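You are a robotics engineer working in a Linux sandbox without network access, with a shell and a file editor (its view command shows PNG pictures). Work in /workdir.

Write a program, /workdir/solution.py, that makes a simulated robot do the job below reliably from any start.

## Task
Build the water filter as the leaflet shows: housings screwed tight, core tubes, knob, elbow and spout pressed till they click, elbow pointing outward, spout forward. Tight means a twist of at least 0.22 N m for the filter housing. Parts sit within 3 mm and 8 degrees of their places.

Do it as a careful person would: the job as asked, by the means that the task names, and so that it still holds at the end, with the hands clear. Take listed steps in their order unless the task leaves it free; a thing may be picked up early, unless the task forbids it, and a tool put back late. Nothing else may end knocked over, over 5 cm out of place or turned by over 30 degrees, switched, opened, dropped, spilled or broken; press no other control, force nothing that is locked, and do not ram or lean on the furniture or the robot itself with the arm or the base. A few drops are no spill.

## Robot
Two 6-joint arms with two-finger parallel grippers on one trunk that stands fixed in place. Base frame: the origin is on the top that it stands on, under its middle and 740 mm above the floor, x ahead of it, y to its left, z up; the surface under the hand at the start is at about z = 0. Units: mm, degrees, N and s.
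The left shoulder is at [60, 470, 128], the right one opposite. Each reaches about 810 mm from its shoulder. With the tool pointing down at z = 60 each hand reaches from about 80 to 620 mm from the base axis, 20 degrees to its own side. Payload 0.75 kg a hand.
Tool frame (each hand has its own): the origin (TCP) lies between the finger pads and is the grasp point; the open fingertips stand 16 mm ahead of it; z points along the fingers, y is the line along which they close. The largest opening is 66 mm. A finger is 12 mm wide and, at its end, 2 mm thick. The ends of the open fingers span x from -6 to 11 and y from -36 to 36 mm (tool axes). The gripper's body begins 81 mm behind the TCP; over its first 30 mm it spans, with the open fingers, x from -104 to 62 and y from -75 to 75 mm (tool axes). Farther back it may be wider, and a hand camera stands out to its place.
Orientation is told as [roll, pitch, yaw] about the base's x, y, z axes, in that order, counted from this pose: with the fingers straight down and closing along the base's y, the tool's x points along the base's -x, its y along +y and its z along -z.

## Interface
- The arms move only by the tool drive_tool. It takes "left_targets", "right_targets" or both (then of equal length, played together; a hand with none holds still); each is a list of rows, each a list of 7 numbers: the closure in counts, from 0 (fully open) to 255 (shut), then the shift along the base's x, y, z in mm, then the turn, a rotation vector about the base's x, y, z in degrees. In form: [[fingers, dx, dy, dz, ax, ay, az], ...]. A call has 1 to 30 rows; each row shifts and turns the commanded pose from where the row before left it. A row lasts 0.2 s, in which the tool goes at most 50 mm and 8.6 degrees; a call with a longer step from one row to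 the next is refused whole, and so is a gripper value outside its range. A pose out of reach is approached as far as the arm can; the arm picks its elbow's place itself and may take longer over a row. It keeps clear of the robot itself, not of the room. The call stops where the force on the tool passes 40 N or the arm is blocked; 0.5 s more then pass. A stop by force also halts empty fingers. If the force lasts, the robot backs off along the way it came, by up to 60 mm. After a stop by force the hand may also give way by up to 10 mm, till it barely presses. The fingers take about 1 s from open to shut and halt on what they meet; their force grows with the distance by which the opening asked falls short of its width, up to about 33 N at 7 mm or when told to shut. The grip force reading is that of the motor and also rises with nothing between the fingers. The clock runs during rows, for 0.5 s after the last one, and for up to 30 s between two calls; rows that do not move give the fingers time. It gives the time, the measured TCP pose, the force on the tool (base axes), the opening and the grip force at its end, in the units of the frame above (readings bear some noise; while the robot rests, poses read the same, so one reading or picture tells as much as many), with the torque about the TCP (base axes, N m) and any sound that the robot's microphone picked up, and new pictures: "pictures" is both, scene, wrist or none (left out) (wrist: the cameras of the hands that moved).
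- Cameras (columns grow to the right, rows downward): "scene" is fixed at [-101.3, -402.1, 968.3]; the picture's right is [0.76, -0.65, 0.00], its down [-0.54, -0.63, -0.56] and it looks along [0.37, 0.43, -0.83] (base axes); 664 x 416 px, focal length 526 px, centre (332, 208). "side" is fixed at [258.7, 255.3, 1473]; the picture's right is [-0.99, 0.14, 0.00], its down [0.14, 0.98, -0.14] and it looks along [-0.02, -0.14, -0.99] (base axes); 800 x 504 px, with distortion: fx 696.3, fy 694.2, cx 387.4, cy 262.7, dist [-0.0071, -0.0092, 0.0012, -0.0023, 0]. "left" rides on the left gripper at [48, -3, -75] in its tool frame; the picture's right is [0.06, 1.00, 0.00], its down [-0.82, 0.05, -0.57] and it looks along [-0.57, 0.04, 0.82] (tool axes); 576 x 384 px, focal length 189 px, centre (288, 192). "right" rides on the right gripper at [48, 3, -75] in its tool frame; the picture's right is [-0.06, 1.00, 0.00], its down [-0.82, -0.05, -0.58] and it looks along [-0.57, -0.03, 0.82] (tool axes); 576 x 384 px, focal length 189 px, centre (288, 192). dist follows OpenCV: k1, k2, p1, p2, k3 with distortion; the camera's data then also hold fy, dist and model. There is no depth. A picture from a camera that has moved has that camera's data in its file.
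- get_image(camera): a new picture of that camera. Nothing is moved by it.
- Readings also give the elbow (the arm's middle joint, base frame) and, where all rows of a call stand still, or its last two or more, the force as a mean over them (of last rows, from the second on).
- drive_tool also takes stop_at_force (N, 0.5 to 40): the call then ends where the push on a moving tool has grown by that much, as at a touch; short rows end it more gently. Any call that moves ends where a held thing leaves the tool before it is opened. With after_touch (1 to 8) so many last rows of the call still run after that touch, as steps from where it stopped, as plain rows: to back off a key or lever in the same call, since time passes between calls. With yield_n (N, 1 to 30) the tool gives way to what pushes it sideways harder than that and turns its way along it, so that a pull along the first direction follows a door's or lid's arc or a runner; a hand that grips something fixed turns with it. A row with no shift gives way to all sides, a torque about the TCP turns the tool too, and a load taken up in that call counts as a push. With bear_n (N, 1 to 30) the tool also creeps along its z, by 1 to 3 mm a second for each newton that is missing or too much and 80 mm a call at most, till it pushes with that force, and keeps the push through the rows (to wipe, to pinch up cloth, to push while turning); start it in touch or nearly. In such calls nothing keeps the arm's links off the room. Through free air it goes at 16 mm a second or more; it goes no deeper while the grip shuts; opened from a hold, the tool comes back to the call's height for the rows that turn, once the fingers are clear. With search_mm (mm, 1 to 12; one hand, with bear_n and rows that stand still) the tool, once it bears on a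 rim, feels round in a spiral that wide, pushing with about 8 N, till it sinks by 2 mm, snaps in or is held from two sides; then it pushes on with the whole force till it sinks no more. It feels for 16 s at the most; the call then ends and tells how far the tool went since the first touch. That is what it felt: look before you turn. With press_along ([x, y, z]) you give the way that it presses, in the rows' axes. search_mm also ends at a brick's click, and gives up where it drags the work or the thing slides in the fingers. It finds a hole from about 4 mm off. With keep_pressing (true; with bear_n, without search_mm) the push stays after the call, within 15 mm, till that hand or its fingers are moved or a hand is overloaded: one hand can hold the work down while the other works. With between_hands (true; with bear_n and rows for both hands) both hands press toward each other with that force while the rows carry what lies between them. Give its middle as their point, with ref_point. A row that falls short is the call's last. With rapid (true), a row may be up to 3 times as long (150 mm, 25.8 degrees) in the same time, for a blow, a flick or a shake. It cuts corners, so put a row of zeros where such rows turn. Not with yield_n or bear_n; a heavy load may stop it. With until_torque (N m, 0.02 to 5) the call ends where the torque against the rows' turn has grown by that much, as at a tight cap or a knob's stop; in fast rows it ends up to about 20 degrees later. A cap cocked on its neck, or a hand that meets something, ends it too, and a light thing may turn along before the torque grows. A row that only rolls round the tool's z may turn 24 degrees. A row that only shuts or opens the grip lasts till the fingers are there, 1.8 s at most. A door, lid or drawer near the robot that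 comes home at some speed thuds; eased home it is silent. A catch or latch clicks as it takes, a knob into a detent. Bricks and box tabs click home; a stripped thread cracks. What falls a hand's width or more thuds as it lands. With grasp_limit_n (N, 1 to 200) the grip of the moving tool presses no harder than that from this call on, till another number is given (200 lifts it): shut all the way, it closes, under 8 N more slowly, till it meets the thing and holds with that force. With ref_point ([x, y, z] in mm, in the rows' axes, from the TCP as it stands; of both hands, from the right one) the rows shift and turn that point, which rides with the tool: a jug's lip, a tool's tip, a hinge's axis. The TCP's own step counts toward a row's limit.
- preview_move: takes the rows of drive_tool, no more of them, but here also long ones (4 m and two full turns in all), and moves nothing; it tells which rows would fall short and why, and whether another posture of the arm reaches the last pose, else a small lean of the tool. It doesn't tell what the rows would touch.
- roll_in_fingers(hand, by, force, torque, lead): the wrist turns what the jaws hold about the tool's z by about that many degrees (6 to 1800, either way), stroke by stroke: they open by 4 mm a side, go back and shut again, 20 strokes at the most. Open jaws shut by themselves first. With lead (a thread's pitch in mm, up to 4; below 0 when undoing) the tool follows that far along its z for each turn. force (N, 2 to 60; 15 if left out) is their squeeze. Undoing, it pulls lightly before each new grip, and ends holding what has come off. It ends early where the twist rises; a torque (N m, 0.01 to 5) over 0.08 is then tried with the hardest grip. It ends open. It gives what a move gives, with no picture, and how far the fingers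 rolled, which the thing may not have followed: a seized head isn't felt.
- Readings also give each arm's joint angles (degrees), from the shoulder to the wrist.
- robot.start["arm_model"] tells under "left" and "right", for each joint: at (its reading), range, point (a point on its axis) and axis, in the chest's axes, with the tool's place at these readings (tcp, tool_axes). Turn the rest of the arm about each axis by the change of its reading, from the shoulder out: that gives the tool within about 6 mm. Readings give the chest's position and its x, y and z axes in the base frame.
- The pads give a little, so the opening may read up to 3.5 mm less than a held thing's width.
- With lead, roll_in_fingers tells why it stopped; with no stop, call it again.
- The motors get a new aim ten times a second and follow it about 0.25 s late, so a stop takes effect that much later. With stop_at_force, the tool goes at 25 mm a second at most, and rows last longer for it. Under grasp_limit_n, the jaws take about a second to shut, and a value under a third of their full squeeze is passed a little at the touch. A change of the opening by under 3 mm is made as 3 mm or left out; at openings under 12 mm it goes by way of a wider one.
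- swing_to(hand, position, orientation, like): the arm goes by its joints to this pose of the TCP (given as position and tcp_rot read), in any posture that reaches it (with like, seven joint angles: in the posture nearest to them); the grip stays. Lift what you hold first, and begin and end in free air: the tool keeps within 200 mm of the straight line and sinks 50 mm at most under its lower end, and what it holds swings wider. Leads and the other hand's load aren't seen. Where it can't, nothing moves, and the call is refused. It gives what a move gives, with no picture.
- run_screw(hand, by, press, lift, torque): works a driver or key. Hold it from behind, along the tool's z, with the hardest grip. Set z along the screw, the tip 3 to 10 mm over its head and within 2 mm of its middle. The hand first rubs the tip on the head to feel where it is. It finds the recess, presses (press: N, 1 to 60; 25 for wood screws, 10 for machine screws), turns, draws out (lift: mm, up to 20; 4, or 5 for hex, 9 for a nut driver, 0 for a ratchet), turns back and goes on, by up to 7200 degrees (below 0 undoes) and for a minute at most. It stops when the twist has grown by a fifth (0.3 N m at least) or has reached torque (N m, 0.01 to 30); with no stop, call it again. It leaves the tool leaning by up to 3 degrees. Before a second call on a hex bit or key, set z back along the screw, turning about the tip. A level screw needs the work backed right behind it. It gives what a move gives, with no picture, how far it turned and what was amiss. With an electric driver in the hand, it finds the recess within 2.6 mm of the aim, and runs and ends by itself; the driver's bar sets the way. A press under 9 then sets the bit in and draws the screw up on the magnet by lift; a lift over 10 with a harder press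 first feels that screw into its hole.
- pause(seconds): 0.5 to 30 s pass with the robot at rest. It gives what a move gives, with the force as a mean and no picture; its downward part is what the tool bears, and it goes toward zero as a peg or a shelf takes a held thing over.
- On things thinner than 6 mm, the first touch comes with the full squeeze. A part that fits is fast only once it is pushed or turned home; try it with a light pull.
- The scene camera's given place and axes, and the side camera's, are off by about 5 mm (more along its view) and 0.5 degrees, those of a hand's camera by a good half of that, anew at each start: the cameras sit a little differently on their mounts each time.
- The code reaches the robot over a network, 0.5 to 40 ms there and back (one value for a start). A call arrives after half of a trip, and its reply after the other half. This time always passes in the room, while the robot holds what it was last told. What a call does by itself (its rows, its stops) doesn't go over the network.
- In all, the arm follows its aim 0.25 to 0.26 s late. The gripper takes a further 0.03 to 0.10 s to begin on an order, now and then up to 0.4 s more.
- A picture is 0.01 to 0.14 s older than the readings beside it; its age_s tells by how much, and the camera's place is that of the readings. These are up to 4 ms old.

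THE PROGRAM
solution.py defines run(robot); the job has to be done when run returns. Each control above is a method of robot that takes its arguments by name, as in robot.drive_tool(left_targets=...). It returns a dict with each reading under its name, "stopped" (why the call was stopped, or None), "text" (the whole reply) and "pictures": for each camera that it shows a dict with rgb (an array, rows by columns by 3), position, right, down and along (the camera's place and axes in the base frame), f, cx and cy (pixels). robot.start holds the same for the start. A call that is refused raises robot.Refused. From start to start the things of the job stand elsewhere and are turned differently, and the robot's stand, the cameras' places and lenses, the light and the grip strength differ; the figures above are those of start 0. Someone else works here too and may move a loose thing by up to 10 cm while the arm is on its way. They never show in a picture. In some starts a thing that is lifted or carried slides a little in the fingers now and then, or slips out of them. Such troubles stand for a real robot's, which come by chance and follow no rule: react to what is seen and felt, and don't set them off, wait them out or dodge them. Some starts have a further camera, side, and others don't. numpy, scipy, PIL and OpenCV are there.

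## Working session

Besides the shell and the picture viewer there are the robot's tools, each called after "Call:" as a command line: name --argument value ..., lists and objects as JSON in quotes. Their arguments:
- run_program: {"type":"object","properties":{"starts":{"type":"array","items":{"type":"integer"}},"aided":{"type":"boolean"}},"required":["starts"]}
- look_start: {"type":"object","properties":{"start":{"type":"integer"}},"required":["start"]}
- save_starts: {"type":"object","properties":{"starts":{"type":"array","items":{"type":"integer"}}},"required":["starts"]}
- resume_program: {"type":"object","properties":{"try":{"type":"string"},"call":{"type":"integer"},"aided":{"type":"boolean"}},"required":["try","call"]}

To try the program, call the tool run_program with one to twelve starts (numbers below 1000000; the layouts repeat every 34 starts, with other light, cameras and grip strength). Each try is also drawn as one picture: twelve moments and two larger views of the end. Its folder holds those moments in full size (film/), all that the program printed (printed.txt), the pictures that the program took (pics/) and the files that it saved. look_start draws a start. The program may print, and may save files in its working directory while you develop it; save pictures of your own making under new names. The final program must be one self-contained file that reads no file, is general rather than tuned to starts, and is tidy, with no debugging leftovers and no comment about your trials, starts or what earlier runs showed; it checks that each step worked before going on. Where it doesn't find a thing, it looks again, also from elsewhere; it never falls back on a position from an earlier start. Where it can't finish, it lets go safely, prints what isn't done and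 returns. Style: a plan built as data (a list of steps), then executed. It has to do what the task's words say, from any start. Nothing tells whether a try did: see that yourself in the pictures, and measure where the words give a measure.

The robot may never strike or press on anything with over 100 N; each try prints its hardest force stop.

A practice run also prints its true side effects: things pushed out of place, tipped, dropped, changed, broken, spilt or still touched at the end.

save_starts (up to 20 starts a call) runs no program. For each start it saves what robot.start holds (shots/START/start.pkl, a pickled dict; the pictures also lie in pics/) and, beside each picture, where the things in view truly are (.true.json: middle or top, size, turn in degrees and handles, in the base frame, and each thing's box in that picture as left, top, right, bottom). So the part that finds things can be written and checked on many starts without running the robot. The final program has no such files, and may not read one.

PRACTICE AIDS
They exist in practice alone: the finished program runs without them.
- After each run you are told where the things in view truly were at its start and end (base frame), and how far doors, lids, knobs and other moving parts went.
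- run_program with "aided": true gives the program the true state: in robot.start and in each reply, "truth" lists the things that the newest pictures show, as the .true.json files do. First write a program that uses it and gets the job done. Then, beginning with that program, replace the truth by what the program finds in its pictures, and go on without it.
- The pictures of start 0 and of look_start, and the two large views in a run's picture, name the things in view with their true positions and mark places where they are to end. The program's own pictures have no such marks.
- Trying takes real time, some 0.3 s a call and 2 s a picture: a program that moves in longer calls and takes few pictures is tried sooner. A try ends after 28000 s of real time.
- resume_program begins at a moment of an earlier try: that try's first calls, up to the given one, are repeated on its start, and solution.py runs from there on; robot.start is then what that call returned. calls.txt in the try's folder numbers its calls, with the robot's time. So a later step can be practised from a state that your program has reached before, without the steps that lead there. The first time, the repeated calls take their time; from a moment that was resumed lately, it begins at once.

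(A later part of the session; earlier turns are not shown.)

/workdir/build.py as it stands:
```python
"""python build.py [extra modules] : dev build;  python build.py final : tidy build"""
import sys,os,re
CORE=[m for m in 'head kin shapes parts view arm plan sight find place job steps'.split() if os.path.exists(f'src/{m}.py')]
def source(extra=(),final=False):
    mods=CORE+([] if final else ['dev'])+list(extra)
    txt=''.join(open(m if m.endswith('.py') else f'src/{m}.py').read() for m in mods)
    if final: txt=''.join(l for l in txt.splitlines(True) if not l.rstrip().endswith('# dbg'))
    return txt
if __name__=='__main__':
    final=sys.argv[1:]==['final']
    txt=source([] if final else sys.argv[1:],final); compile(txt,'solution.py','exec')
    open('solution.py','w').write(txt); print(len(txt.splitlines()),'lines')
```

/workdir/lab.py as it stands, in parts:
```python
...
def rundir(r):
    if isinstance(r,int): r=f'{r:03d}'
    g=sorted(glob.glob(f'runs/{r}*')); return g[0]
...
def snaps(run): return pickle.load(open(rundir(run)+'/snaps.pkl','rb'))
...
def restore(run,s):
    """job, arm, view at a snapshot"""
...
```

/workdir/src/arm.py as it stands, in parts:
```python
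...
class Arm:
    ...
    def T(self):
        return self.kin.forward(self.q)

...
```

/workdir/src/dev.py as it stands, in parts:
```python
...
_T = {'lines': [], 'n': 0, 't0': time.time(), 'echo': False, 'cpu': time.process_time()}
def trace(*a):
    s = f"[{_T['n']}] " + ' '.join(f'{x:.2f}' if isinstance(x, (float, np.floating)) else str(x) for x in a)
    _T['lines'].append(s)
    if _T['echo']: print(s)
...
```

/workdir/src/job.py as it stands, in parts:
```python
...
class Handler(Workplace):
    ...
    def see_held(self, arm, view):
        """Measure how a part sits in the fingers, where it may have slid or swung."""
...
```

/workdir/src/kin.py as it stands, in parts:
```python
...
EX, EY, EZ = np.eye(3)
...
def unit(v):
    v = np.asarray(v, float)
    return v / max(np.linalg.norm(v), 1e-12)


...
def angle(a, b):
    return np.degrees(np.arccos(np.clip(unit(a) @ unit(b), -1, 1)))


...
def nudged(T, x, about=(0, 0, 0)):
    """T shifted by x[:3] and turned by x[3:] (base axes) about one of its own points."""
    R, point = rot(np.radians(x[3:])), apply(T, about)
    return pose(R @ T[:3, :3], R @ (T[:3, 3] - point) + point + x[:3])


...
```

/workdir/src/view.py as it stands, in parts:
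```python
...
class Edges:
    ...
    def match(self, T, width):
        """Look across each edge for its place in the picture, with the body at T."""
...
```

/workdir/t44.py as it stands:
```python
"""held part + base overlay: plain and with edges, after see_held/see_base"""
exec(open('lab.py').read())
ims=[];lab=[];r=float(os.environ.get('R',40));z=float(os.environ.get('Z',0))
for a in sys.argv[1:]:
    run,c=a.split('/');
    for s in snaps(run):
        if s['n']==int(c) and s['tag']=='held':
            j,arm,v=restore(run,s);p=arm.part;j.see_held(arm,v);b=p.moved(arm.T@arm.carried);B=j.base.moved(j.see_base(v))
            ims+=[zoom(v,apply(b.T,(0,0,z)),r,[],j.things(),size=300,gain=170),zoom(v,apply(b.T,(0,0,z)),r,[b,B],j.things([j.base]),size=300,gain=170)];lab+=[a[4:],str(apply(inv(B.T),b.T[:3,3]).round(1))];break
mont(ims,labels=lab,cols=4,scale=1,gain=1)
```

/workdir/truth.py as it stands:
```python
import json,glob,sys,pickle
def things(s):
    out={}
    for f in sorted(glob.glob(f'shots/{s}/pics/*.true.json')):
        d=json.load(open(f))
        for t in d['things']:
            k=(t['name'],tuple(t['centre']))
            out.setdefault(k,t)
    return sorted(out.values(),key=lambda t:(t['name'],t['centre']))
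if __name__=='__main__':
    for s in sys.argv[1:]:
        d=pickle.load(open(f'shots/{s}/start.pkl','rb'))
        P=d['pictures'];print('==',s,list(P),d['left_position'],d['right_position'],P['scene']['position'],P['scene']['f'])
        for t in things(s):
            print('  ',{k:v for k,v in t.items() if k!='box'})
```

View /workdir/v/a.png

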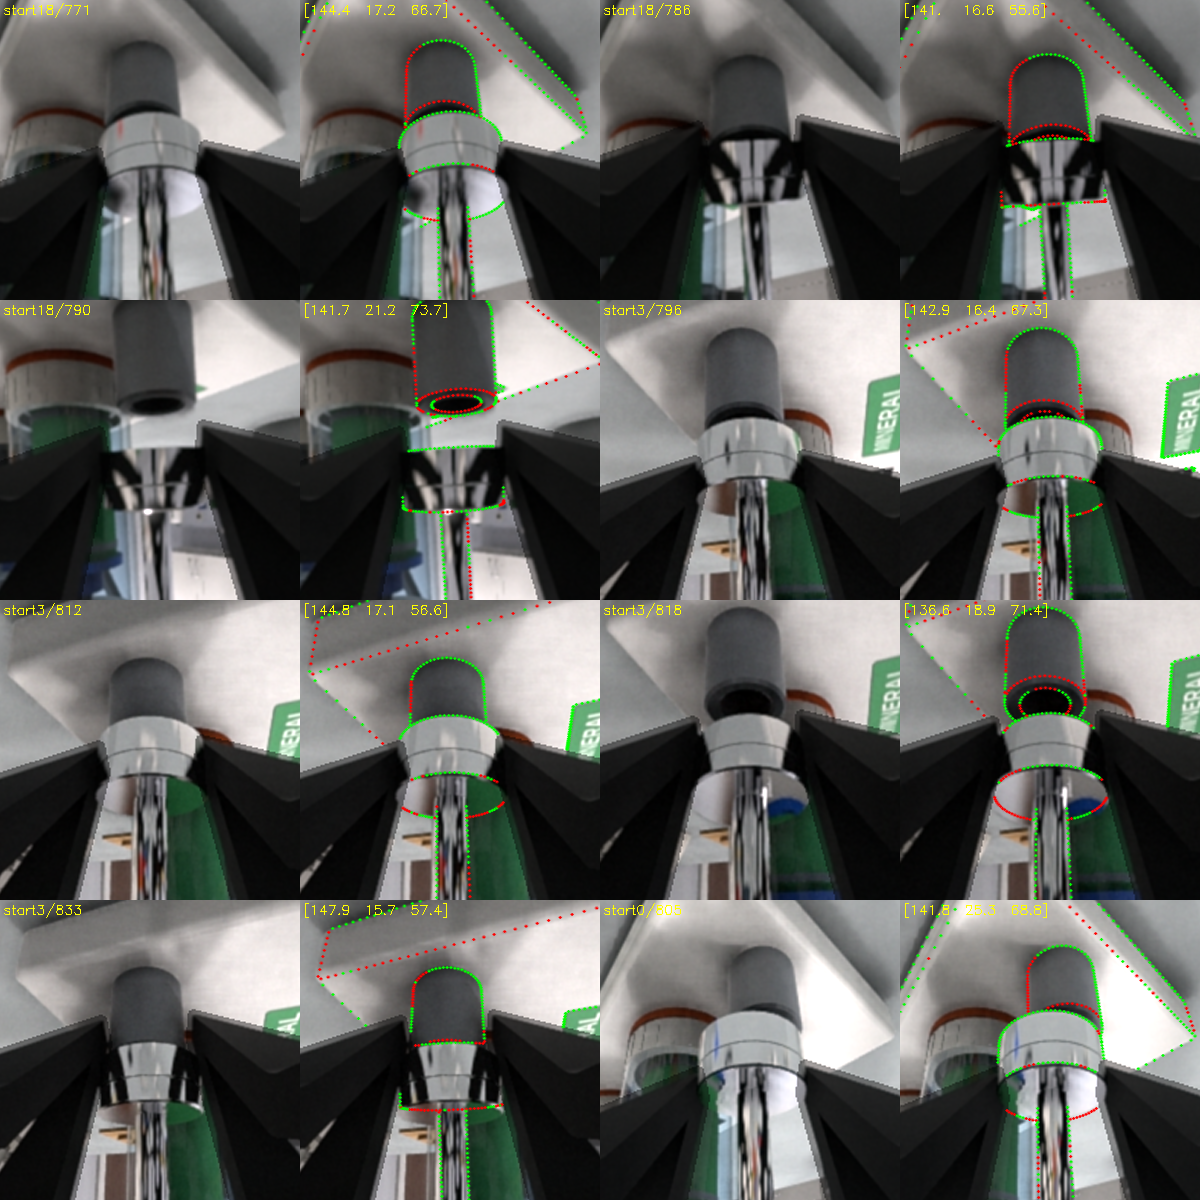

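```bash
cd /workdir && cat > t55.py <<'E'
"""aiming bias: lateral offset at the click, along / across the way the fingers' x points; new = with the present held fit"""
exec(open('lab.py').read());import re
for kind in sys.argv[1].split(','):
    rows=[]
    for run in sorted(os.path.basename(r) for p in sys.argv[2:] for r in glob.glob(f'runs/{p}*')):
        L=open(rundir(run)+'/trace.txt').read().split('\n');S={s['n']:s for s in snaps(run) if s['tag']=='held'};h=None
        for l in L:
            m=re.match(r'\[(\d+)\] (\w+)',l)
            if not m: continue
            if m[2]=='held': h=int(m[1]) if kind in l else None;hl=l
            if m[2] in('STEP','TROUBLE'): h=None
            if m[2]=='pressed' and 'snap' in l and h in S:
                d=np.array(re.search(r'\[([^\]]*)\]',l[7:])[1].split(),float);j,arm,v=restore(run,S[h]);c=arm.carried.copy()
                V=[np.array(x.split(),float) for x in re.findall(r'\[([^\]]*)\]',hl[7:])];e=V[1] if 'SLID' in hl else V[0];old=nudged(c,e,arm.pinch)
                j.see_held(arm,v);new=arm.T[:3,:3]@(arm.carried[:3,3]-old[:3,3])
                a=unit(np.cross(arm.T[:3,1],EZ));a*=np.sign(a@(arm.T[:3,3]-v.eye));b=np.cross(EZ,a)
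                rows.append((d[:3]@a,d[:3]@b,d[2],(d[:3]+new)@a,(d[:3]+new)@b,d[2]+new[2],angle(arm.T[:3,2],-EZ)));h=None
                if kind!='tube': print(run,m[1],np.array(rows[-1]))
    R=np.array(rows);print(kind,len(R),'mean',R.mean(0),'std',R.std(0))
E
python t55.py spout,elbow,knob,tube 018 019
```

```text
018_start13 786 [-0.3   0.2  48.26 -0.83  0.24 48.67 28.9 ]
018_start7 661 [-1.35 -0.3  49.07 -0.97 -0.21 48.68 29.42]
019_start0 814 [-1.48 -0.16 49.07 -1.86 -0.15 50.06 29.72]
019_start1 674 [-1.59 -0.38 49.44 -1.92 -0.32 49.68 29.17]
019_start11 793 [-0.86 -0.04 49.26 -1.35 -0.17 49.67 30.4 ]
019_start18 799 [-2.28 -0.09 45.24 -0.27 -0.14 45.91 54.41]
019_start23 881 [-1.96 -0.08 49.24 -1.93 -0.05 49.18 29.73]
019_start33 925 [ 0.63 -0.45 46.45  1.91 -0.27 45.75 30.63]
019_start5 699 [-1.2  -0.24 49.12 -1.48 -0.27 49.47 29.17]
019_start8 701 [ 0.25 -0.51 46.74 -0.09 -0.3  47.3  30.09]
019_start9 784 [-1.16 -0.26 49.44 -1.7  -0.41 49.85 29.8 ]
spout 11 mean [-1.03 -0.21 48.3  -0.95 -0.19 48.57 31.95] std [0.85 0.19 1.4  1.09 0.16 1.48 7.12]
018_start13 725 [ 1.47 -0.28 50.02  1.47 -0.28 50.02  9.87]
018_start7 597 [ 0.85 -0.34 48.13  0.92 -0.31 47.99  9.81]
019_start0 779 [ 0.32 -0.25 49.33  0.34 -0.23 49.29  9.71]
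019_start1 625 [ 0.56  0.   48.6   0.53 -0.   48.66  9.82]
019_start11 700 [ 0.12 -0.68 49.27  0.15 -0.67 49.18 20.02]
019_start18 696 [ 0.01  0.18 49.17  0.    0.17 49.19  9.65]
019_start23 805 [ 0.03  0.26 49.41  0.02  0.27 49.43  8.78]
019_start3 697 [ 0.27 -0.14 49.52  0.24 -0.1  49.6   9.74]
019_start33 873 [ 0.46 -0.28 48.81  0.48 -0.28 48.8  10.04]
019_start4 690 [ 0.26 -0.33 49.37  0.28 -0.33 49.36 10.03]
019_start5 664 [ 0.48 -0.05 48.65  0.52 -0.05 48.6   9.91]
019_start8 665 [ 0.75 -0.34 48.72  0.79 -0.34 48.63  9.59]
019_start9 748 [ 0.03  0.21 49.5   0.02  0.22 49.51 10.29]
elbow 13 mean [ 0.43 -0.16 49.12  0.44 -0.15 49.1  10.56] std [0.4  0.26 0.48 0.4  0.26 0.52 2.75]
018_start13 704 [ 0.95  0.31 29.41  0.96  0.32 29.41  8.59]
018_start7 580 [ 0.14 -0.49 29.81  0.14 -0.49 29.81 10.01]
019_start0 758 [-0.23 -0.19 29.75 -0.23 -0.19 29.75 29.56]
019_start1 603 [ 0.93 -0.1  29.29  0.93 -0.11 29.29 37.01]
019_start11 666 [-0.95  0.01 30.56 -0.95  0.01 30.56 22.86]
019_start18 670 [ 1.2  -0.05 30.33  1.2  -0.04 30.33  9.69]
019_start23 765 [ 0.14 -0.09 30.39  0.14 -0.09 30.39 10.29]
019_start3 680 [ 0.39  0.35 29.32  0.39  0.35 29.32 29.52]
019_start33 852 [-0.17 -0.89 29.32 -0.16 -0.89 29.32 29.56]
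019_start5 628 [-0.02  0.21 29.66 -0.02  0.21 29.66 29.65]
019_start8 645 [-0.19 -0.33 30.22 -0.18 -0.33 30.23 18.18]
knob 11 mean [ 0.2  -0.11 29.82  0.2  -0.11 29.82 21.36] std [0.6  0.35 0.45 0.6  0.35 0.45 9.9 ]
tube 42 mean [-0.24  0.05 28.77 -0.24  0.05 28.77  6.65] std [ 0.78  0.33  0.57  0.78  0.33  0.57 12.92]
```

```bash
cd /workdir && for v in "Tube(17.3, 0, 18, CHROME)" "Tube(17.7, 0, 18, CHROME)" "Tube(17.7, 0, 17, CHROME)" "Tube(17.3, 0, 17, CHROME)"; do sed -i -E "s/return \[Tube\([0-9.]+, 0, [0-9.]+, CHROME\)\] \+ \[rod/return [$v] + [rod/" src/parts.py; echo $v; sed -i 's/rows.append((d\[:3\]@a/sc=float(_T["lines"][-1].split("[")[1].split()[-1]);rows.append((sc,d[:3]@a/' t55.py;  python t55.py spout 018 019 | tail -1; done
```

```text
Tube(17.3, 0, 18, CHROME)
spout 11 mean [ 0.57 -1.03 -0.21 48.3  -0.26 -0.21 48.32 31.95] std [0.09 0.85 0.19 1.4  1.42 0.18 1.73 7.12]
Tube(17.7, 0, 18, CHROME)
spout 11 mean [ 0.58 -1.03 -0.21 48.3   0.54 -0.21 48.11 31.95] std [0.1  0.85 0.19 1.4  1.48 0.22 1.53 7.12]
Tube(17.7, 0, 17, CHROME)
spout 11 mean [ 0.55 -1.03 -0.21 48.3   0.06 -0.15 48.58 31.95] std [0.09 0.85 0.19 1.4  2.32 0.3  1.32 7.12]
Tube(17.3, 0, 17, CHROME)
spout 11 mean [ 0.56 -1.03 -0.21 48.3  -0.9  -0.2  49.01 31.95] std [0.11 0.85 0.19 1.4  1.17 0.27 1.61 7.12]
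```

```bash
cd /workdir && sed -i -E "s/return \[Tube\([0-9.]+, 0, [0-9.]+, CHROME\)\] \+ \[rod/return [Tube(17.5, 0, 18, CHROME)] + [rod/" src/parts.py; python t55.py spout 018 019; for s in 33 8; do grep -E "held spout|enter spout" runs/019_start$s/trace.txt | tail -3| sed -E 's/  +/ /g' | cut -c1-170; done; R=45 python t44.py 019_start33/916 019_start33/917 019_start8/692 019_start8/693 019_start8/694 019_start33/918
```

```text
018_start13 786 [ 0.57 -0.3   0.2  48.26  1.26  0.12 47.26 28.9 ]
018_start7 661 [ 0.64 -1.35 -0.3  49.07  0.15 -0.45 48.1  29.42]
019_start0 814 [ 0.56 -1.48 -0.16 49.07 -2.97 -0.01 51.96 29.72]
019_start1 674 [ 0.58 -1.59 -0.38 49.44 -0.87 -0.17 49.1  29.17]
019_start11 793 [ 0.65 -0.86 -0.04 49.26  0.35 -0.21 48.65 30.4 ]
019_start18 799 [ 0.3  -2.28 -0.09 45.24  0.9  -0.1  45.85 54.41]
019_start23 881 [ 0.54 -1.96 -0.08 49.24 -0.84 -0.07 48.58 29.73]
019_start33 925 [ 0.57  0.63 -0.45 46.45  2.92 -0.34 46.57 30.63]
019_start5 699 [ 0.58 -1.2  -0.24 49.12 -0.19 -0.19 48.74 29.17]
019_start8 701 [ 0.63  0.25 -0.51 46.74  0.63 -0.46 47.48 30.09]
019_start9 784 [ 0.74 -1.16 -0.26 49.44 -0.39 -0.53 49.08 29.8 ]
spout 11 mean [ 0.58 -1.03 -0.21 48.3   0.09 -0.22 48.31 31.95] std [0.1  0.85 0.19 1.4  1.41 0.2  1.53 7.12]
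[914] held spout 33.70 0.45 [-0.66 -0.29 -0.45 0.37 0.02 -0.22] 0.46 [ 2.1 -0.07 -7.25 0.16 8.97 -0.11]
[915] held spout 33.70 SLID 0.43 [ 0.15 0.01 -0.08 -0.11 0.12 0.07] 0.56 [ 3.69 0.01 -2.12 -0. 7.01 0. ]
[922] enter spout [-0.42 -0.19 52.76 -0.17 0.17 0.49]
[690] held spout 8.70 0.42 [ 0.11 -0.21 0.77 0.26 0.54 -0.15] 0.54 [-1.68 -0.17 -3.45 0.22 9.11 -0.14]
[691] held spout 8.70 0.49 [ 0.1 -0.04 0.4 0.31 0.6 -0.18] 0.58 [-1.32 0.06 -2.39 0.04 6.16 -0.03]
[698] enter spout [ 0.27 -0.02 52.5 -0.2 0.25 0.78]Traceback (most recent call last):
  File "/workdir/t44.py", line 10, in <module>
    mont(ims,labels=lab,cols=4,scale=1,gain=1)
    ~~~~^^^^^^^^^^^^^^^^^^^^^^^^^^^^^^^^^^^^^^
  File "/workdir/mont.py", line 12, in mont
    h=max(i.shape[0] for i in ims);w=max(i.shape[1] for i in ims)
ValueError: max() iterable argument is empty
```

View /workdir/v/a.png

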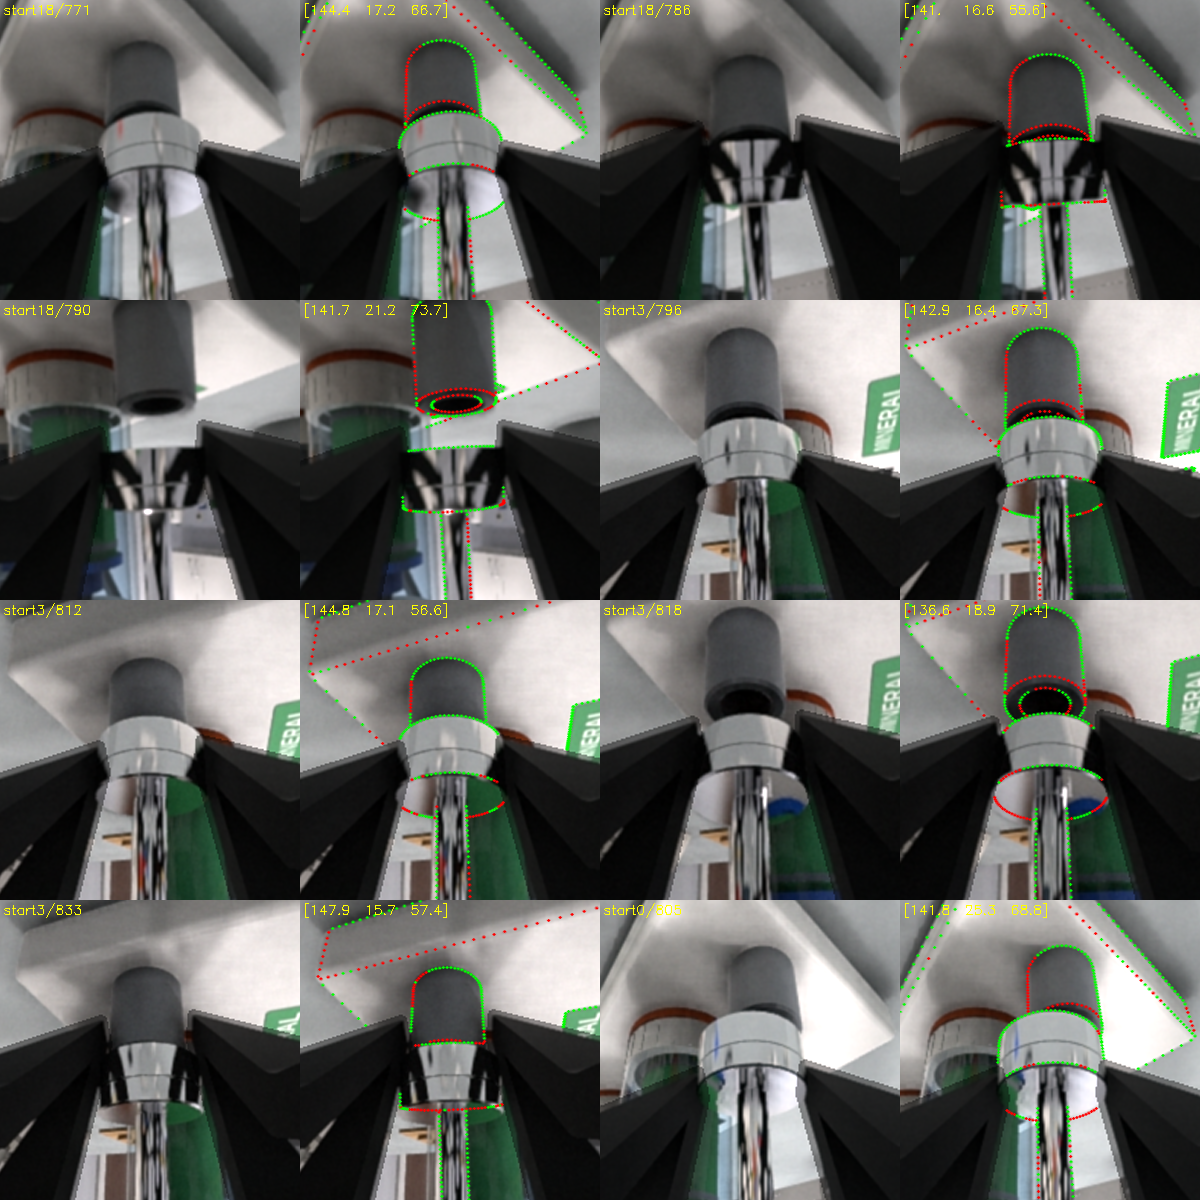

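```bash
cd /workdir && grep -E "held spout" runs/019_start0/trace.txt | tail -2| sed -E 's/  +/ /g' | cut -c1-170; cat > t56.py <<'E'
exec(open('lab.py').read())
for a in sys.argv[1:]:
    run,c=a.split('/')
    for s in snaps(run):
        if s['n']==int(c) and s['tag']=='held':
            j,arm,v=restore(run,s);j.see_held(arm,v);print(a,' '.join(_T['lines'][-1].split()[1:]))
E
python t56.py 019_start33/914 019_start33/915 019_start0/804 019_start0/805 019_start8/690 019_start8/691;  R=45 python t44.py 019_start33/914 019_start33/915 019_start0/804 019_start0/805 019_start8/690 019_start8/691
```

```text
[803] held spout 33.60 0.61 [-0.73 0.42 -0.58 0.21 -0.15 -0.12] 0.43 [-1.77 -0.27 6.21 0.32 8.36 -0.22]
[805] held spout 33.60 SLID 0.47 [ 1.26 -0.41 -0.29 -0.08 -0.1 0.04] 0.70 [ 2.62 -0.5 2.47 -0.06 1.55 0.03]
019_start33/914 held spout 33.70 0.49 [-0.3 -0.17 0.21 0.1 -0.07 -0.06] 0.53 [ 1.89 -0.04 -2.96 0.08 2.35 -0.05]
019_start33/915 held spout 33.70 0.57 [ 2.52 0.11 -1.66 -0.08 1.52 0.05] 0.61 [ 2.9 0.14 -2.61 -0.12 2.29 0.08]
019_start0/805 held spout 33.60 0.56 [ 2.64 -0.34 -0.88 -0.08 0.54 0.04] 0.58 [ 2.53 -0.23 -0.4 -0.14 -1.88 0.08]
019_start8/690 held spout 8.70 0.45 [-0.06 0.15 0.72 0.39 -0.1 -0.23] 0.47 [-0.03 0.15 1.23 0.46 -0.69 -0.26]
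019_start8/691 held spout 8.70 0.63 [-0.64 -0.01 -0.03 0.27 0.68 -0.16] 0.64 [-0.89 0.06 -0.44 0.15 2. -0.09]
DIVERGED 1 drive_tool swing_toTraceback (most recent call last):
  File "/workdir/t44.py", line 8, in <module>
    j,arm,v=restore(run,s);p=arm.part;j.see_held(arm,v);b=p.moved(arm.T@arm.carried);B=j.base.moved(j.see_base(v))
                                                                                                    ~~~~~~~~~~^^^
  File "built", line 2039, in see_base
    self.find_again(arm, self.base)
    ~~~~~~~~~~~~~~~^^^^^^^^^^^^^^^^
  File "built", line 1575, in find_again
    views = [view for look in BASE_LOOKS[:3] for view in self.look_at(arm, body.T[:2, 3], *look[:2], 240, look[3])]
                                                         ~~~~~~~~~~~~^^^^^^^^^^^^^^^^^^^^^^^^^^^^^^^^^^^^^^^^^^^^^
  File "built", line 1500, in look_at
    self.go(arm, goal, picture=True)
    ~~~~~~~^^^^^^^^^^^^^^^^^^^^^^^^^
  File "built", line 1476, in go
    arm.follow(route(arm, goal, self.obstacles(arm)), picture)
    ~~~~~~~~~~^^^^^^^^^^^^^^^^^^^^^^^^^^^^^^^^^^^^^^^^^^^^^^^^
  File "built", line 803, in follow
    self.play(commands, picture, still=int(picture))
    ~~~~~~~~~^^^^^^^^^^^^^^^^^^^^^^^^^^^^^^^^^^^^^^^
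  File "built", line 762, in play
    reply = self.drive(some, pictures=shown)
  File "built", line 745, in drive
    reply = self.robot.drive_tool(**{self.hand + "_targets": rows}, **options)
  File "<string>", line 29, in g
Done
```

View /workdir/v/a.png

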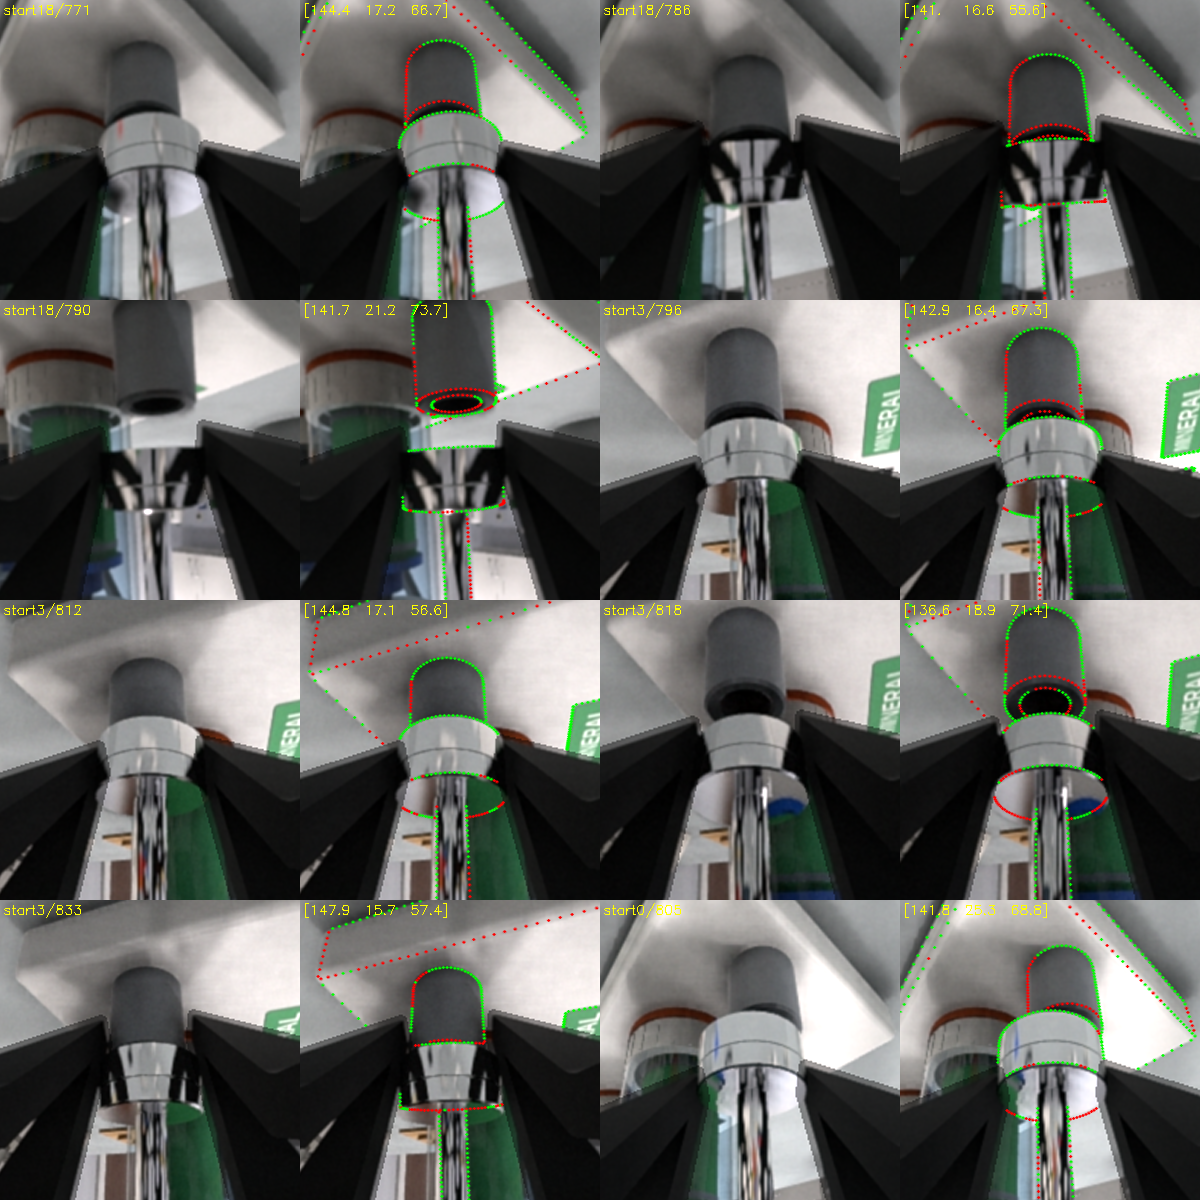

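```bash
cd /workdir && wc -l src/*.py && cat src/head.py src/parts.py src/shapes.py
```

```text
   254 src/arm.py
    49 src/dev.py
    39 src/dev0.py
    51 src/dv.py
   187 src/find.py
     9 src/head.py
   604 src/job.py
   135 src/kin.py
   143 src/parts.py
   295 src/place.py
   240 src/plan.py
   167 src/shapes.py
    93 src/sight.py
    34 src/steps.py
   186 src/view.py
  2486 total
"""Builds the water filter with two arms, guided by the hand cameras."""
import copy
import itertools
from contextlib import suppress
from dataclasses import dataclass, field

import cv2
import numpy as np
from scipy.spatial.transform import Rotation


# ---------------------------------------------------------------- the filter's parts

WHITE, GREY, BLACK, CHROME = (1.44, 1.4, 1.36), (0.84, 0.84, 0.87), (0.3, 0.3, 0.32), (0.7, 0.7, 0.72)
BLUE, GREEN, RED, YELLOW = (0.32, 0.55, 1.05), (0.45, 0.9, 0.57), (1.15, 0.39, 0.36), (1.3, 1.02, 0.34)
ORANGE, WOOD, GLASS = (1.28, 0.58, 0.32), (1.05, 0.8, 0.55), (0.7, 0.81, 0.88)

BASE_TOP, BOSS_TOP, PORT_TOP, PIN_TOP, TUBE_TOP = 29.0, 44.9, 58.0, 39.5, 137.0
BOSSES = {"sediment": (-85.0, 18.3), "carbon": (0.0, 18.3), "mineral": (85.0, 18.3)}
INLET, OUTLET, PIN = (-142.8, 18.3), (142.8, 18.3), (-142.6, -37.7)
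RACK_TOP, RACK_PEG = 8.0, (45.0, 105.0)
RACK_RINGS = [(-42.4, y, 16.0) for y in (-95.0, 0.0, 95.0)]
RACK_TUBES = [(45.0, y, RACK_TOP) for y in (-110.0, -55.0, 0.0)]


def is_shiny(solid):
    return np.array_equal(solid.colour, CHROME)


def base_solids():
    solids = [Box((-163.6, -61.4, 3), (163.6, 61.4, BASE_TOP), WHITE)]
    for x, y in BOSSES.values():
        solids += [Tube(23.25, BASE_TOP, BOSS_TOP, WHITE, 19.45, at(x, y), inside=(0.5,) * 3, side=(1.8, 1.75, 1.7)),
                   Tube(11.1, BASE_TOP, BOSS_TOP, GREY, 5.3, at(x, y), side=(0.45,) * 3),
                   Tube(19.45, BASE_TOP, BASE_TOP + 0.2, BLACK, 0, at(x, y), edges=False)]
    for x, y in (INLET, OUTLET):
        solids += [Tube(13.3, BASE_TOP, PORT_TOP, GREY, 8.4, at(x, y)),
                   Tube(8.4, BASE_TOP, BASE_TOP + 0.2, BLACK, 0, at(x, y), edges=False)]
    for x, colour in ((0.0, BLACK), (85.0, GREEN)):
        solids.append(Box((x - 31.8, -49.6, BASE_TOP), (x + 31.8, -27.8, BASE_TOP + 0.1), colour))
    return solids + [Tube(3, BASE_TOP, PIN_TOP, GREY, 0, at(*PIN), edges=False)]


def rack_solids():
    solids = [Box((-80.3, -139.8, 0), (80.3, 139.8, RACK_TOP), WOOD),
              Tube(12.7, RACK_TOP, 17, WOOD, 0, at(*RACK_PEG))]
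    for x, y, z in RACK_RINGS:
        solids += [Box((x - 33, y + d - 3, RACK_TOP), (x + 33, y + d + 3, z), WOOD) for d in (-12, 12)]
    return solids + [Tube(11.8, RACK_TOP, 26, WOOD, 6.4, at(x, y)) for x, y, _ in RACK_TUBES]


def leaflet_solids():
    return [Box((0, -215, -4), (305, 215, 0), WHITE, pose(turn(EY, -58), (0, 0, 5))),
            Box((10, -215, 0), (170, 215, 4), WHITE, edges=False)]


def leaflet_back():
    return Box((0, -215, -150), (305, 215, 0), WHITE, leaflet_solids()[0].frame)


def cartridge_solids(colour):
    return [Tube(18.3, 0, 70, colour, 5.8)] + [Tube(18.5, z, z + 3.5, GREY, 18.3) for z in (2.5, 64)]


def spout_solids():
    bends = [(0, 0, 18), (0, 0, 96), (3, 0, 106.5), (10.5, 0, 114), (21, 0, 117), (32, 0, 117), (42, 0, 113), (46, 0, 103), (46, 0, 96)]
    return [Tube(17.5, 0, 18, CHROME)] + [rod(a, b, 4.5, CHROME) for a, b in zip(bends, bends[1:])]


def lying(length, radius):
    return pose(turn(EY, 90), (-length / 2, 0, radius))


def upturned(length):
    return pose(turn(EX, 180), (0, 0, length))


def spout_lying(side):
    return pose(turn(EY, 97) @ turn(EZ, 90 * side), (-55, 0, 18.5))


@dataclass
class Grip:
    """A pinch across a part's axis. Tilts are those of the fingers from that axis; depth is how far the tips overlap."""
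    height: float
    width: float
    depth: float
    tilts: tuple
    cost: float = 0.0
    aside: float = 0.0
    lying: bool = False


@dataclass
class Kind:
    """A sort of part: its shape about its own z, how it may rest on a top, how it is held, and where fingertips press it.
    A tall one's turn does not show from close by."""
    name: str
    solids: list
    rests: list
    grips: list
    thumb: Grip = None
    round: bool = True
    stands: bool = True
    tall: bool = False
    grasps: object = field(default=None, repr=False)


UPRIGHT, THUMB_GAP = np.eye(4), 4.0
STEEP, ACROSS = (0, 10, -10, 20, -20, 30, -30, 40, -40, 50, -50), (30, -30, 45, -45, 60, -60, 75, -75, 90, -90)


def across(height, width, depth, cost, tilts=ACROSS):
    return Grip(height, width, depth, tilts, cost, lying=True)


def thumb(height, opening, tilts=STEEP[:7]):
    return Grip(height + THUMB_GAP, opening, 0, tilts)


KINDS = {kind.name: kind for kind in [
    Kind("ring", [Tube(29, 0, 5, ORANGE, 23.8)], [UPRIGHT],
         [Grip(3.7, 6, 2, STEEP[:7], aside=aside) for aside in (26.4, -26.4)], thumb(5, 52, STEEP[:5])),
    Kind("tube", [Tube(4.9, 0, 108, GREY)], [lying(108, 5)],
         [Grip(66, 10, 16, (0, 10, 20, 30)), across(70, 10, 3, 3)], thumb(108, 0), stands=False),
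    *[Kind(name + " cartridge", cartridge_solids(colour), [UPRIGHT, lying(70, 18.5)],
           [Grip(55, 37, 14, STEEP), across(45, 37, 10, 3)], thumb(70, 24))
      for name, colour in (("white", WHITE), ("black", BLACK), ("green", GREEN))],
    Kind("disc", [Tube(21, 0, 3.6, BLUE, 5.4), Tube(11, 3.6, 16, BLUE, 5.4)], [UPRIGHT],
         [Grip(11, 22, 5, STEEP), Grip(12, 22, 4, STEEP, 0.5)], thumb(3.6, 30)),
    Kind("housing", [Tube(28.5, 0, 15, WHITE, 24), Tube(26, 15, 106.5, GLASS), Tube(28.2, 106.5, 114.5, WHITE)],
         [lying(114.5, 28.5), UPRIGHT],
         [Grip(110, 57, 14, (0, 10, -10, 20, 30)), Grip(110, 57, 14, (-20, -30), 1.5),
          across(72, 56, 12, 1), across(92, 56, 12, 1), across(52, 56, 12, 3, ACROSS[4:]), across(32, 56, 12, 5, ACROSS[4:])]),
    *[Kind(name, [Tube(7.85, 0, 16, colour, creases=False)], [UPRIGHT, lying(16, 8)],
           [Grip(12.5, 16, 4, STEEP), across(12.5, 16, 3, 3)], thumb(16, 0, STEEP[:3]))
      for name, colour in (("strainer", YELLOW), ("valve", RED))],
    Kind("knob", [Tube(13.1, 0, 15.4, BLACK)], [UPRIGHT],
         [Grip(9.5, 26, 6, STEEP), Grip(11, 26, 4.5, STEEP, 0.5)], thumb(15.4, 0)),
    Kind("elbow", [Tube(17.7, 0, 12.1, WHITE), Tube(11, 12.1, 25.2, WHITE), rod((0, 0, 19.6), (33.8, 0, 19.6), 3.8, WHITE)],
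         [UPRIGHT], [Grip(8, 35, 5, STEEP), Grip(9, 35, 3.5, STEEP, 0.5)], thumb(25.2, 0), round=False),
    Kind("spout", spout_solids(), [spout_lying(1), spout_lying(-1), UPRIGHT],
         [Grip(11, 34, 6, (30, 40, 50)), Grip(33, 9.5, 8, (30, 40, 50), 2.5), Grip(85, 9.5, 16, STEEP[:9], 6),
          *[across(height, 9.5, 8, 2, (45, 60, 75, 90)) for height in (40, 55, 70)],
          *[across(height, 9.5, 8, 5, (-75, -90)) for height in (45, 65)]], thumb(18, 22, (30, 40, 50)), round=False, tall=True),
]}


class Part(Body):
    def __init__(self, kind, T=None):
        super().__init__(kind.name, kind.solids, T)
        self.kind, self.seat = kind, None


# ---------------------------------------------------------------- solids and bodies

class Tube:
    """A cylinder along its frame's z, hollow if bore > 0. Colours are relative to the table's.
    Pictures are searched for its edges if it has edges, and for more than its outline if it has creases."""

    def __init__(self, radius, z0, z1, colour, bore=0.0, frame=np.eye(4), inside=None, side=None, edges=True, creases=True):
        self.radius, self.z0, self.z1, self.bore, self.frame = radius, z0, z1, bore, frame
        self.edges, self.creases = edges, creases
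        self.colour = np.array(colour, float)
        self.side = self.colour if side is None else np.array(side, float)
        self.inside = 0.3 * self.colour if inside is None else np.array(inside, float)
        self.centre = apply(frame, (0, 0, (z0 + z1) / 2))
        self.reach = np.hypot(radius, (z1 - z0) / 2)
        self.back = inv(frame)

    def cast(self, o, d):
        """Distance, colour and normal where each ray first meets the solid."""
        n = len(d)
        best, colour, normal = np.full(n, np.inf), np.zeros((n, 3)), np.zeros((n, 3))
        a = d[:, 0] ** 2 + d[:, 1] ** 2 + 1e-12
        b = o[0] * d[:, 0] + o[1] * d[:, 1]
        for r, way, tint in ((self.radius, -1, self.side), (self.bore, 1, self.inside)):
            if r > 0:
                root = b * b - a * (o[0] ** 2 + o[1] ** 2 - r * r)
                t = (-b + way * np.sqrt(np.maximum(root, 0))) / a
                z = o[2] + t * d[:, 2]
                hit = (root > 0) & (t > 0) & (z >= self.z0) & (z <= self.z1) & (t < best)
                best[hit], colour[hit] = t[hit], tint
                normal[hit, :2] = -way * (o[:2] + t[hit, None] * d[hit, :2]) / r
        if not self.z0 <= o[2] <= self.z1:
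            z, up = (self.z1, 1) if o[2] > self.z1 else (self.z0, -1)
            t = (z - o[2]) / np.where(np.abs(d[:, 2]) < 1e-9, 1e-9, d[:, 2])
            r = np.hypot(o[0] + t * d[:, 0], o[1] + t * d[:, 1])
            hit = (t > 0) & (r <= self.radius) & (r >= self.bore) & (t < best)
            best[hit], colour[hit], normal[hit] = t[hit], self.colour, (0, 0, up)
        return best, colour, normal

    def outline(self, eye, step):
        """Points on the solid's possible edges as seen from eye, with the edges' directions."""
        points, ways = [], []
        for r in (self.radius, self.bore):
            if r > 0:
                a = np.linspace(0, 2 * np.pi, int(np.clip(2 * np.pi * r / step, 10, 90)), endpoint=False)
                for z in (self.z0, self.z1):
                    points.append(np.c_[r * np.cos(a), r * np.sin(a), np.full(len(a), z)])
                    ways.append(np.c_[-np.sin(a), np.cos(a), 0 * a])
        far, count = np.hypot(eye[0], eye[1]), int(np.clip((self.z1 - self.z0) / step, 0, 50))
        if far > self.radius and count:
            z = self.z0 + (np.arange(count) + 0.5) / count * (self.z1 - self.z0)
            for way in (-1, 1):
                a = np.arctan2(eye[1], eye[0]) + way * np.arccos(self.radius / far)
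                points.append(np.c_[np.full(count, self.radius * np.cos(a)), np.full(count, self.radius * np.sin(a)), z])
                ways.append(np.tile(EZ, (count, 1)))
        return np.vstack(points), np.vstack(ways)

    def gap(self, p):
        """Distance of points from the solid; below zero inside. Only a thin ring counts as hollow."""
        r = np.hypot(p[:, 0], p[:, 1])
        across = np.maximum(r - self.radius, self.bore - r) if self.bore > 4 * (self.z1 - self.z0) else r - self.radius
        out = np.c_[across, np.maximum(self.z0 - p[:, 2], p[:, 2] - self.z1)]
        return np.linalg.norm(np.maximum(out, 0), axis=1) + np.minimum(out.max(1), 0)


class Box:
    """A block between two corners of its frame."""

    def __init__(self, low, high, colour, frame=np.eye(4), edges=True):
        self.low, self.high, self.colour = np.array(low, float), np.array(high, float), np.array(colour, float)
        self.frame, self.back, self.edges, self.creases = frame, inv(frame), edges, True
        self.centre = apply(frame, (self.low + self.high) / 2)
        self.reach = np.linalg.norm(self.high - self.low) / 2

    def cast(self, o, d):
        d = np.where(np.abs(d) < 1e-9, 1e-9, d)
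        a, b = (self.low - o) / d, (self.high - o) / d
        near = np.minimum(a, b)
        t, face = near.max(1), near.argmax(1)
        t = np.where((t > 0) & (t <= np.maximum(a, b).min(1)), t, np.inf)
        return t, np.tile(self.colour, (len(d), 1)), -np.eye(3)[face] * np.sign(d)

    def outline(self, eye, step):
        points, ways = [], []
        for axis in range(3):
            count = int(min((self.high[axis] - self.low[axis]) / step, 60))
            for first in (self.low, self.high):
                for second in (self.low, self.high):
                    p = np.tile(first, (count, 1))
                    p[:, axis - 1] = second[axis - 1]
                    p[:, axis] = np.linspace(self.low[axis], self.high[axis], 2 * count + 1)[1::2]
                    points.append(p)
                    ways.append(np.tile(np.eye(3)[axis], (count, 1)))
        return np.vstack(points), np.vstack(ways)

    def gap(self, p):
        out = np.maximum(self.low - p, p - self.high)
        return np.linalg.norm(np.maximum(out, 0), axis=1) + np.minimum(out.max(1), 0)


def rod(a, b, radius, colour):
    """A solid cylinder from a to b, whose ends are joined to something."""
    z = unit(np.subtract(b, a))
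    x = unit(np.cross(EY if abs(z[1]) < 0.9 else EX, z))
    return Tube(radius, 0, np.linalg.norm(np.subtract(b, a)), colour, frame=pose(np.c_[x, np.cross(z, x), z], a), creases=False)


class Body:
    """A rigid thing made of solids, with its pose T in the robot's base frame."""

    def __init__(self, name, solids, T=None):
        self.name, self.solids, self.T = name, solids, T
        self.centre = np.mean([s.centre for s in solids], axis=0)
        self.reach = max(np.linalg.norm(s.centre - self.centre) + s.reach for s in solids)

    def moved(self, T):
        other = copy.copy(self)
        other.T = T
        return other

    def outline(self, eye, step):
        """Edge points and directions in the body's frame, and the solid that each belongs to."""
        eye = apply(inv(self.T), eye)
        points, ways, owner = [], [], []
        for index, solid in enumerate(self.solids):
            if solid.edges:
                near = apply(solid.back, eye)
                p, w = solid.outline(near, step * max(np.linalg.norm(eye - solid.centre), 40))
                points.append(apply(solid.frame, p))
                ways.append(w @ solid.frame[:3, :3].T)
                owner.append(np.full(len(p), index))
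        return np.vstack(points), np.vstack(ways), np.concatenate(owner)

    def gap(self, points, within=1e4):
        """Distance of points from the body; it is exact only where it is less than within."""
        local, least = apply(inv(self.T), points), np.full(len(points), 1e4)
        for solid in self.solids:
            away = local - solid.centre
            near = np.flatnonzero(np.einsum("ij,ij->i", away, away) < (solid.reach + within) ** 2)
            if len(near):
                least[near] = np.minimum(least[near], solid.gap(apply(solid.back, local[near])))
        return least


def cast(bodies, eye, rays):
    """Distance, shaded colour and index of the body that each ray meets first; -1 is the table."""
    depth = np.where(rays[:, 2] < -1e-3, eye[2] / np.maximum(-rays[:, 2], 1e-3), 1e5)
    colour, who = np.ones((len(rays), 3)), np.full(len(rays), -1)

    def grazing(centre, reach, among):
        to = centre - eye
        along = rays[among] @ to
        return among[(to @ to - along ** 2 < reach ** 2) & (along > -reach)]

    for index, body in enumerate(bodies):
        near = grazing(apply(body.T, body.centre), body.reach, np.arange(len(rays)))
        for solid in body.solids if len(near) else ():
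            some = grazing(apply(body.T, solid.centre), solid.reach, near)
            if len(some):
                F = body.T @ solid.frame
                t, tint, normal = solid.cast((eye - F[:3, 3]) @ F[:3, :3], rays[some] @ F[:3, :3])
                hit = np.isfinite(t) & ((t < depth[some]) | (who[some] < 0))
                some = some[hit]
                depth[some], who[some] = t[hit], index
                colour[some] = tint[hit] * (0.64 + 0.36 * np.clip(normal[hit] @ F[2, :3], -0.4, 1))[:, None]
    return depth, colour, who
```

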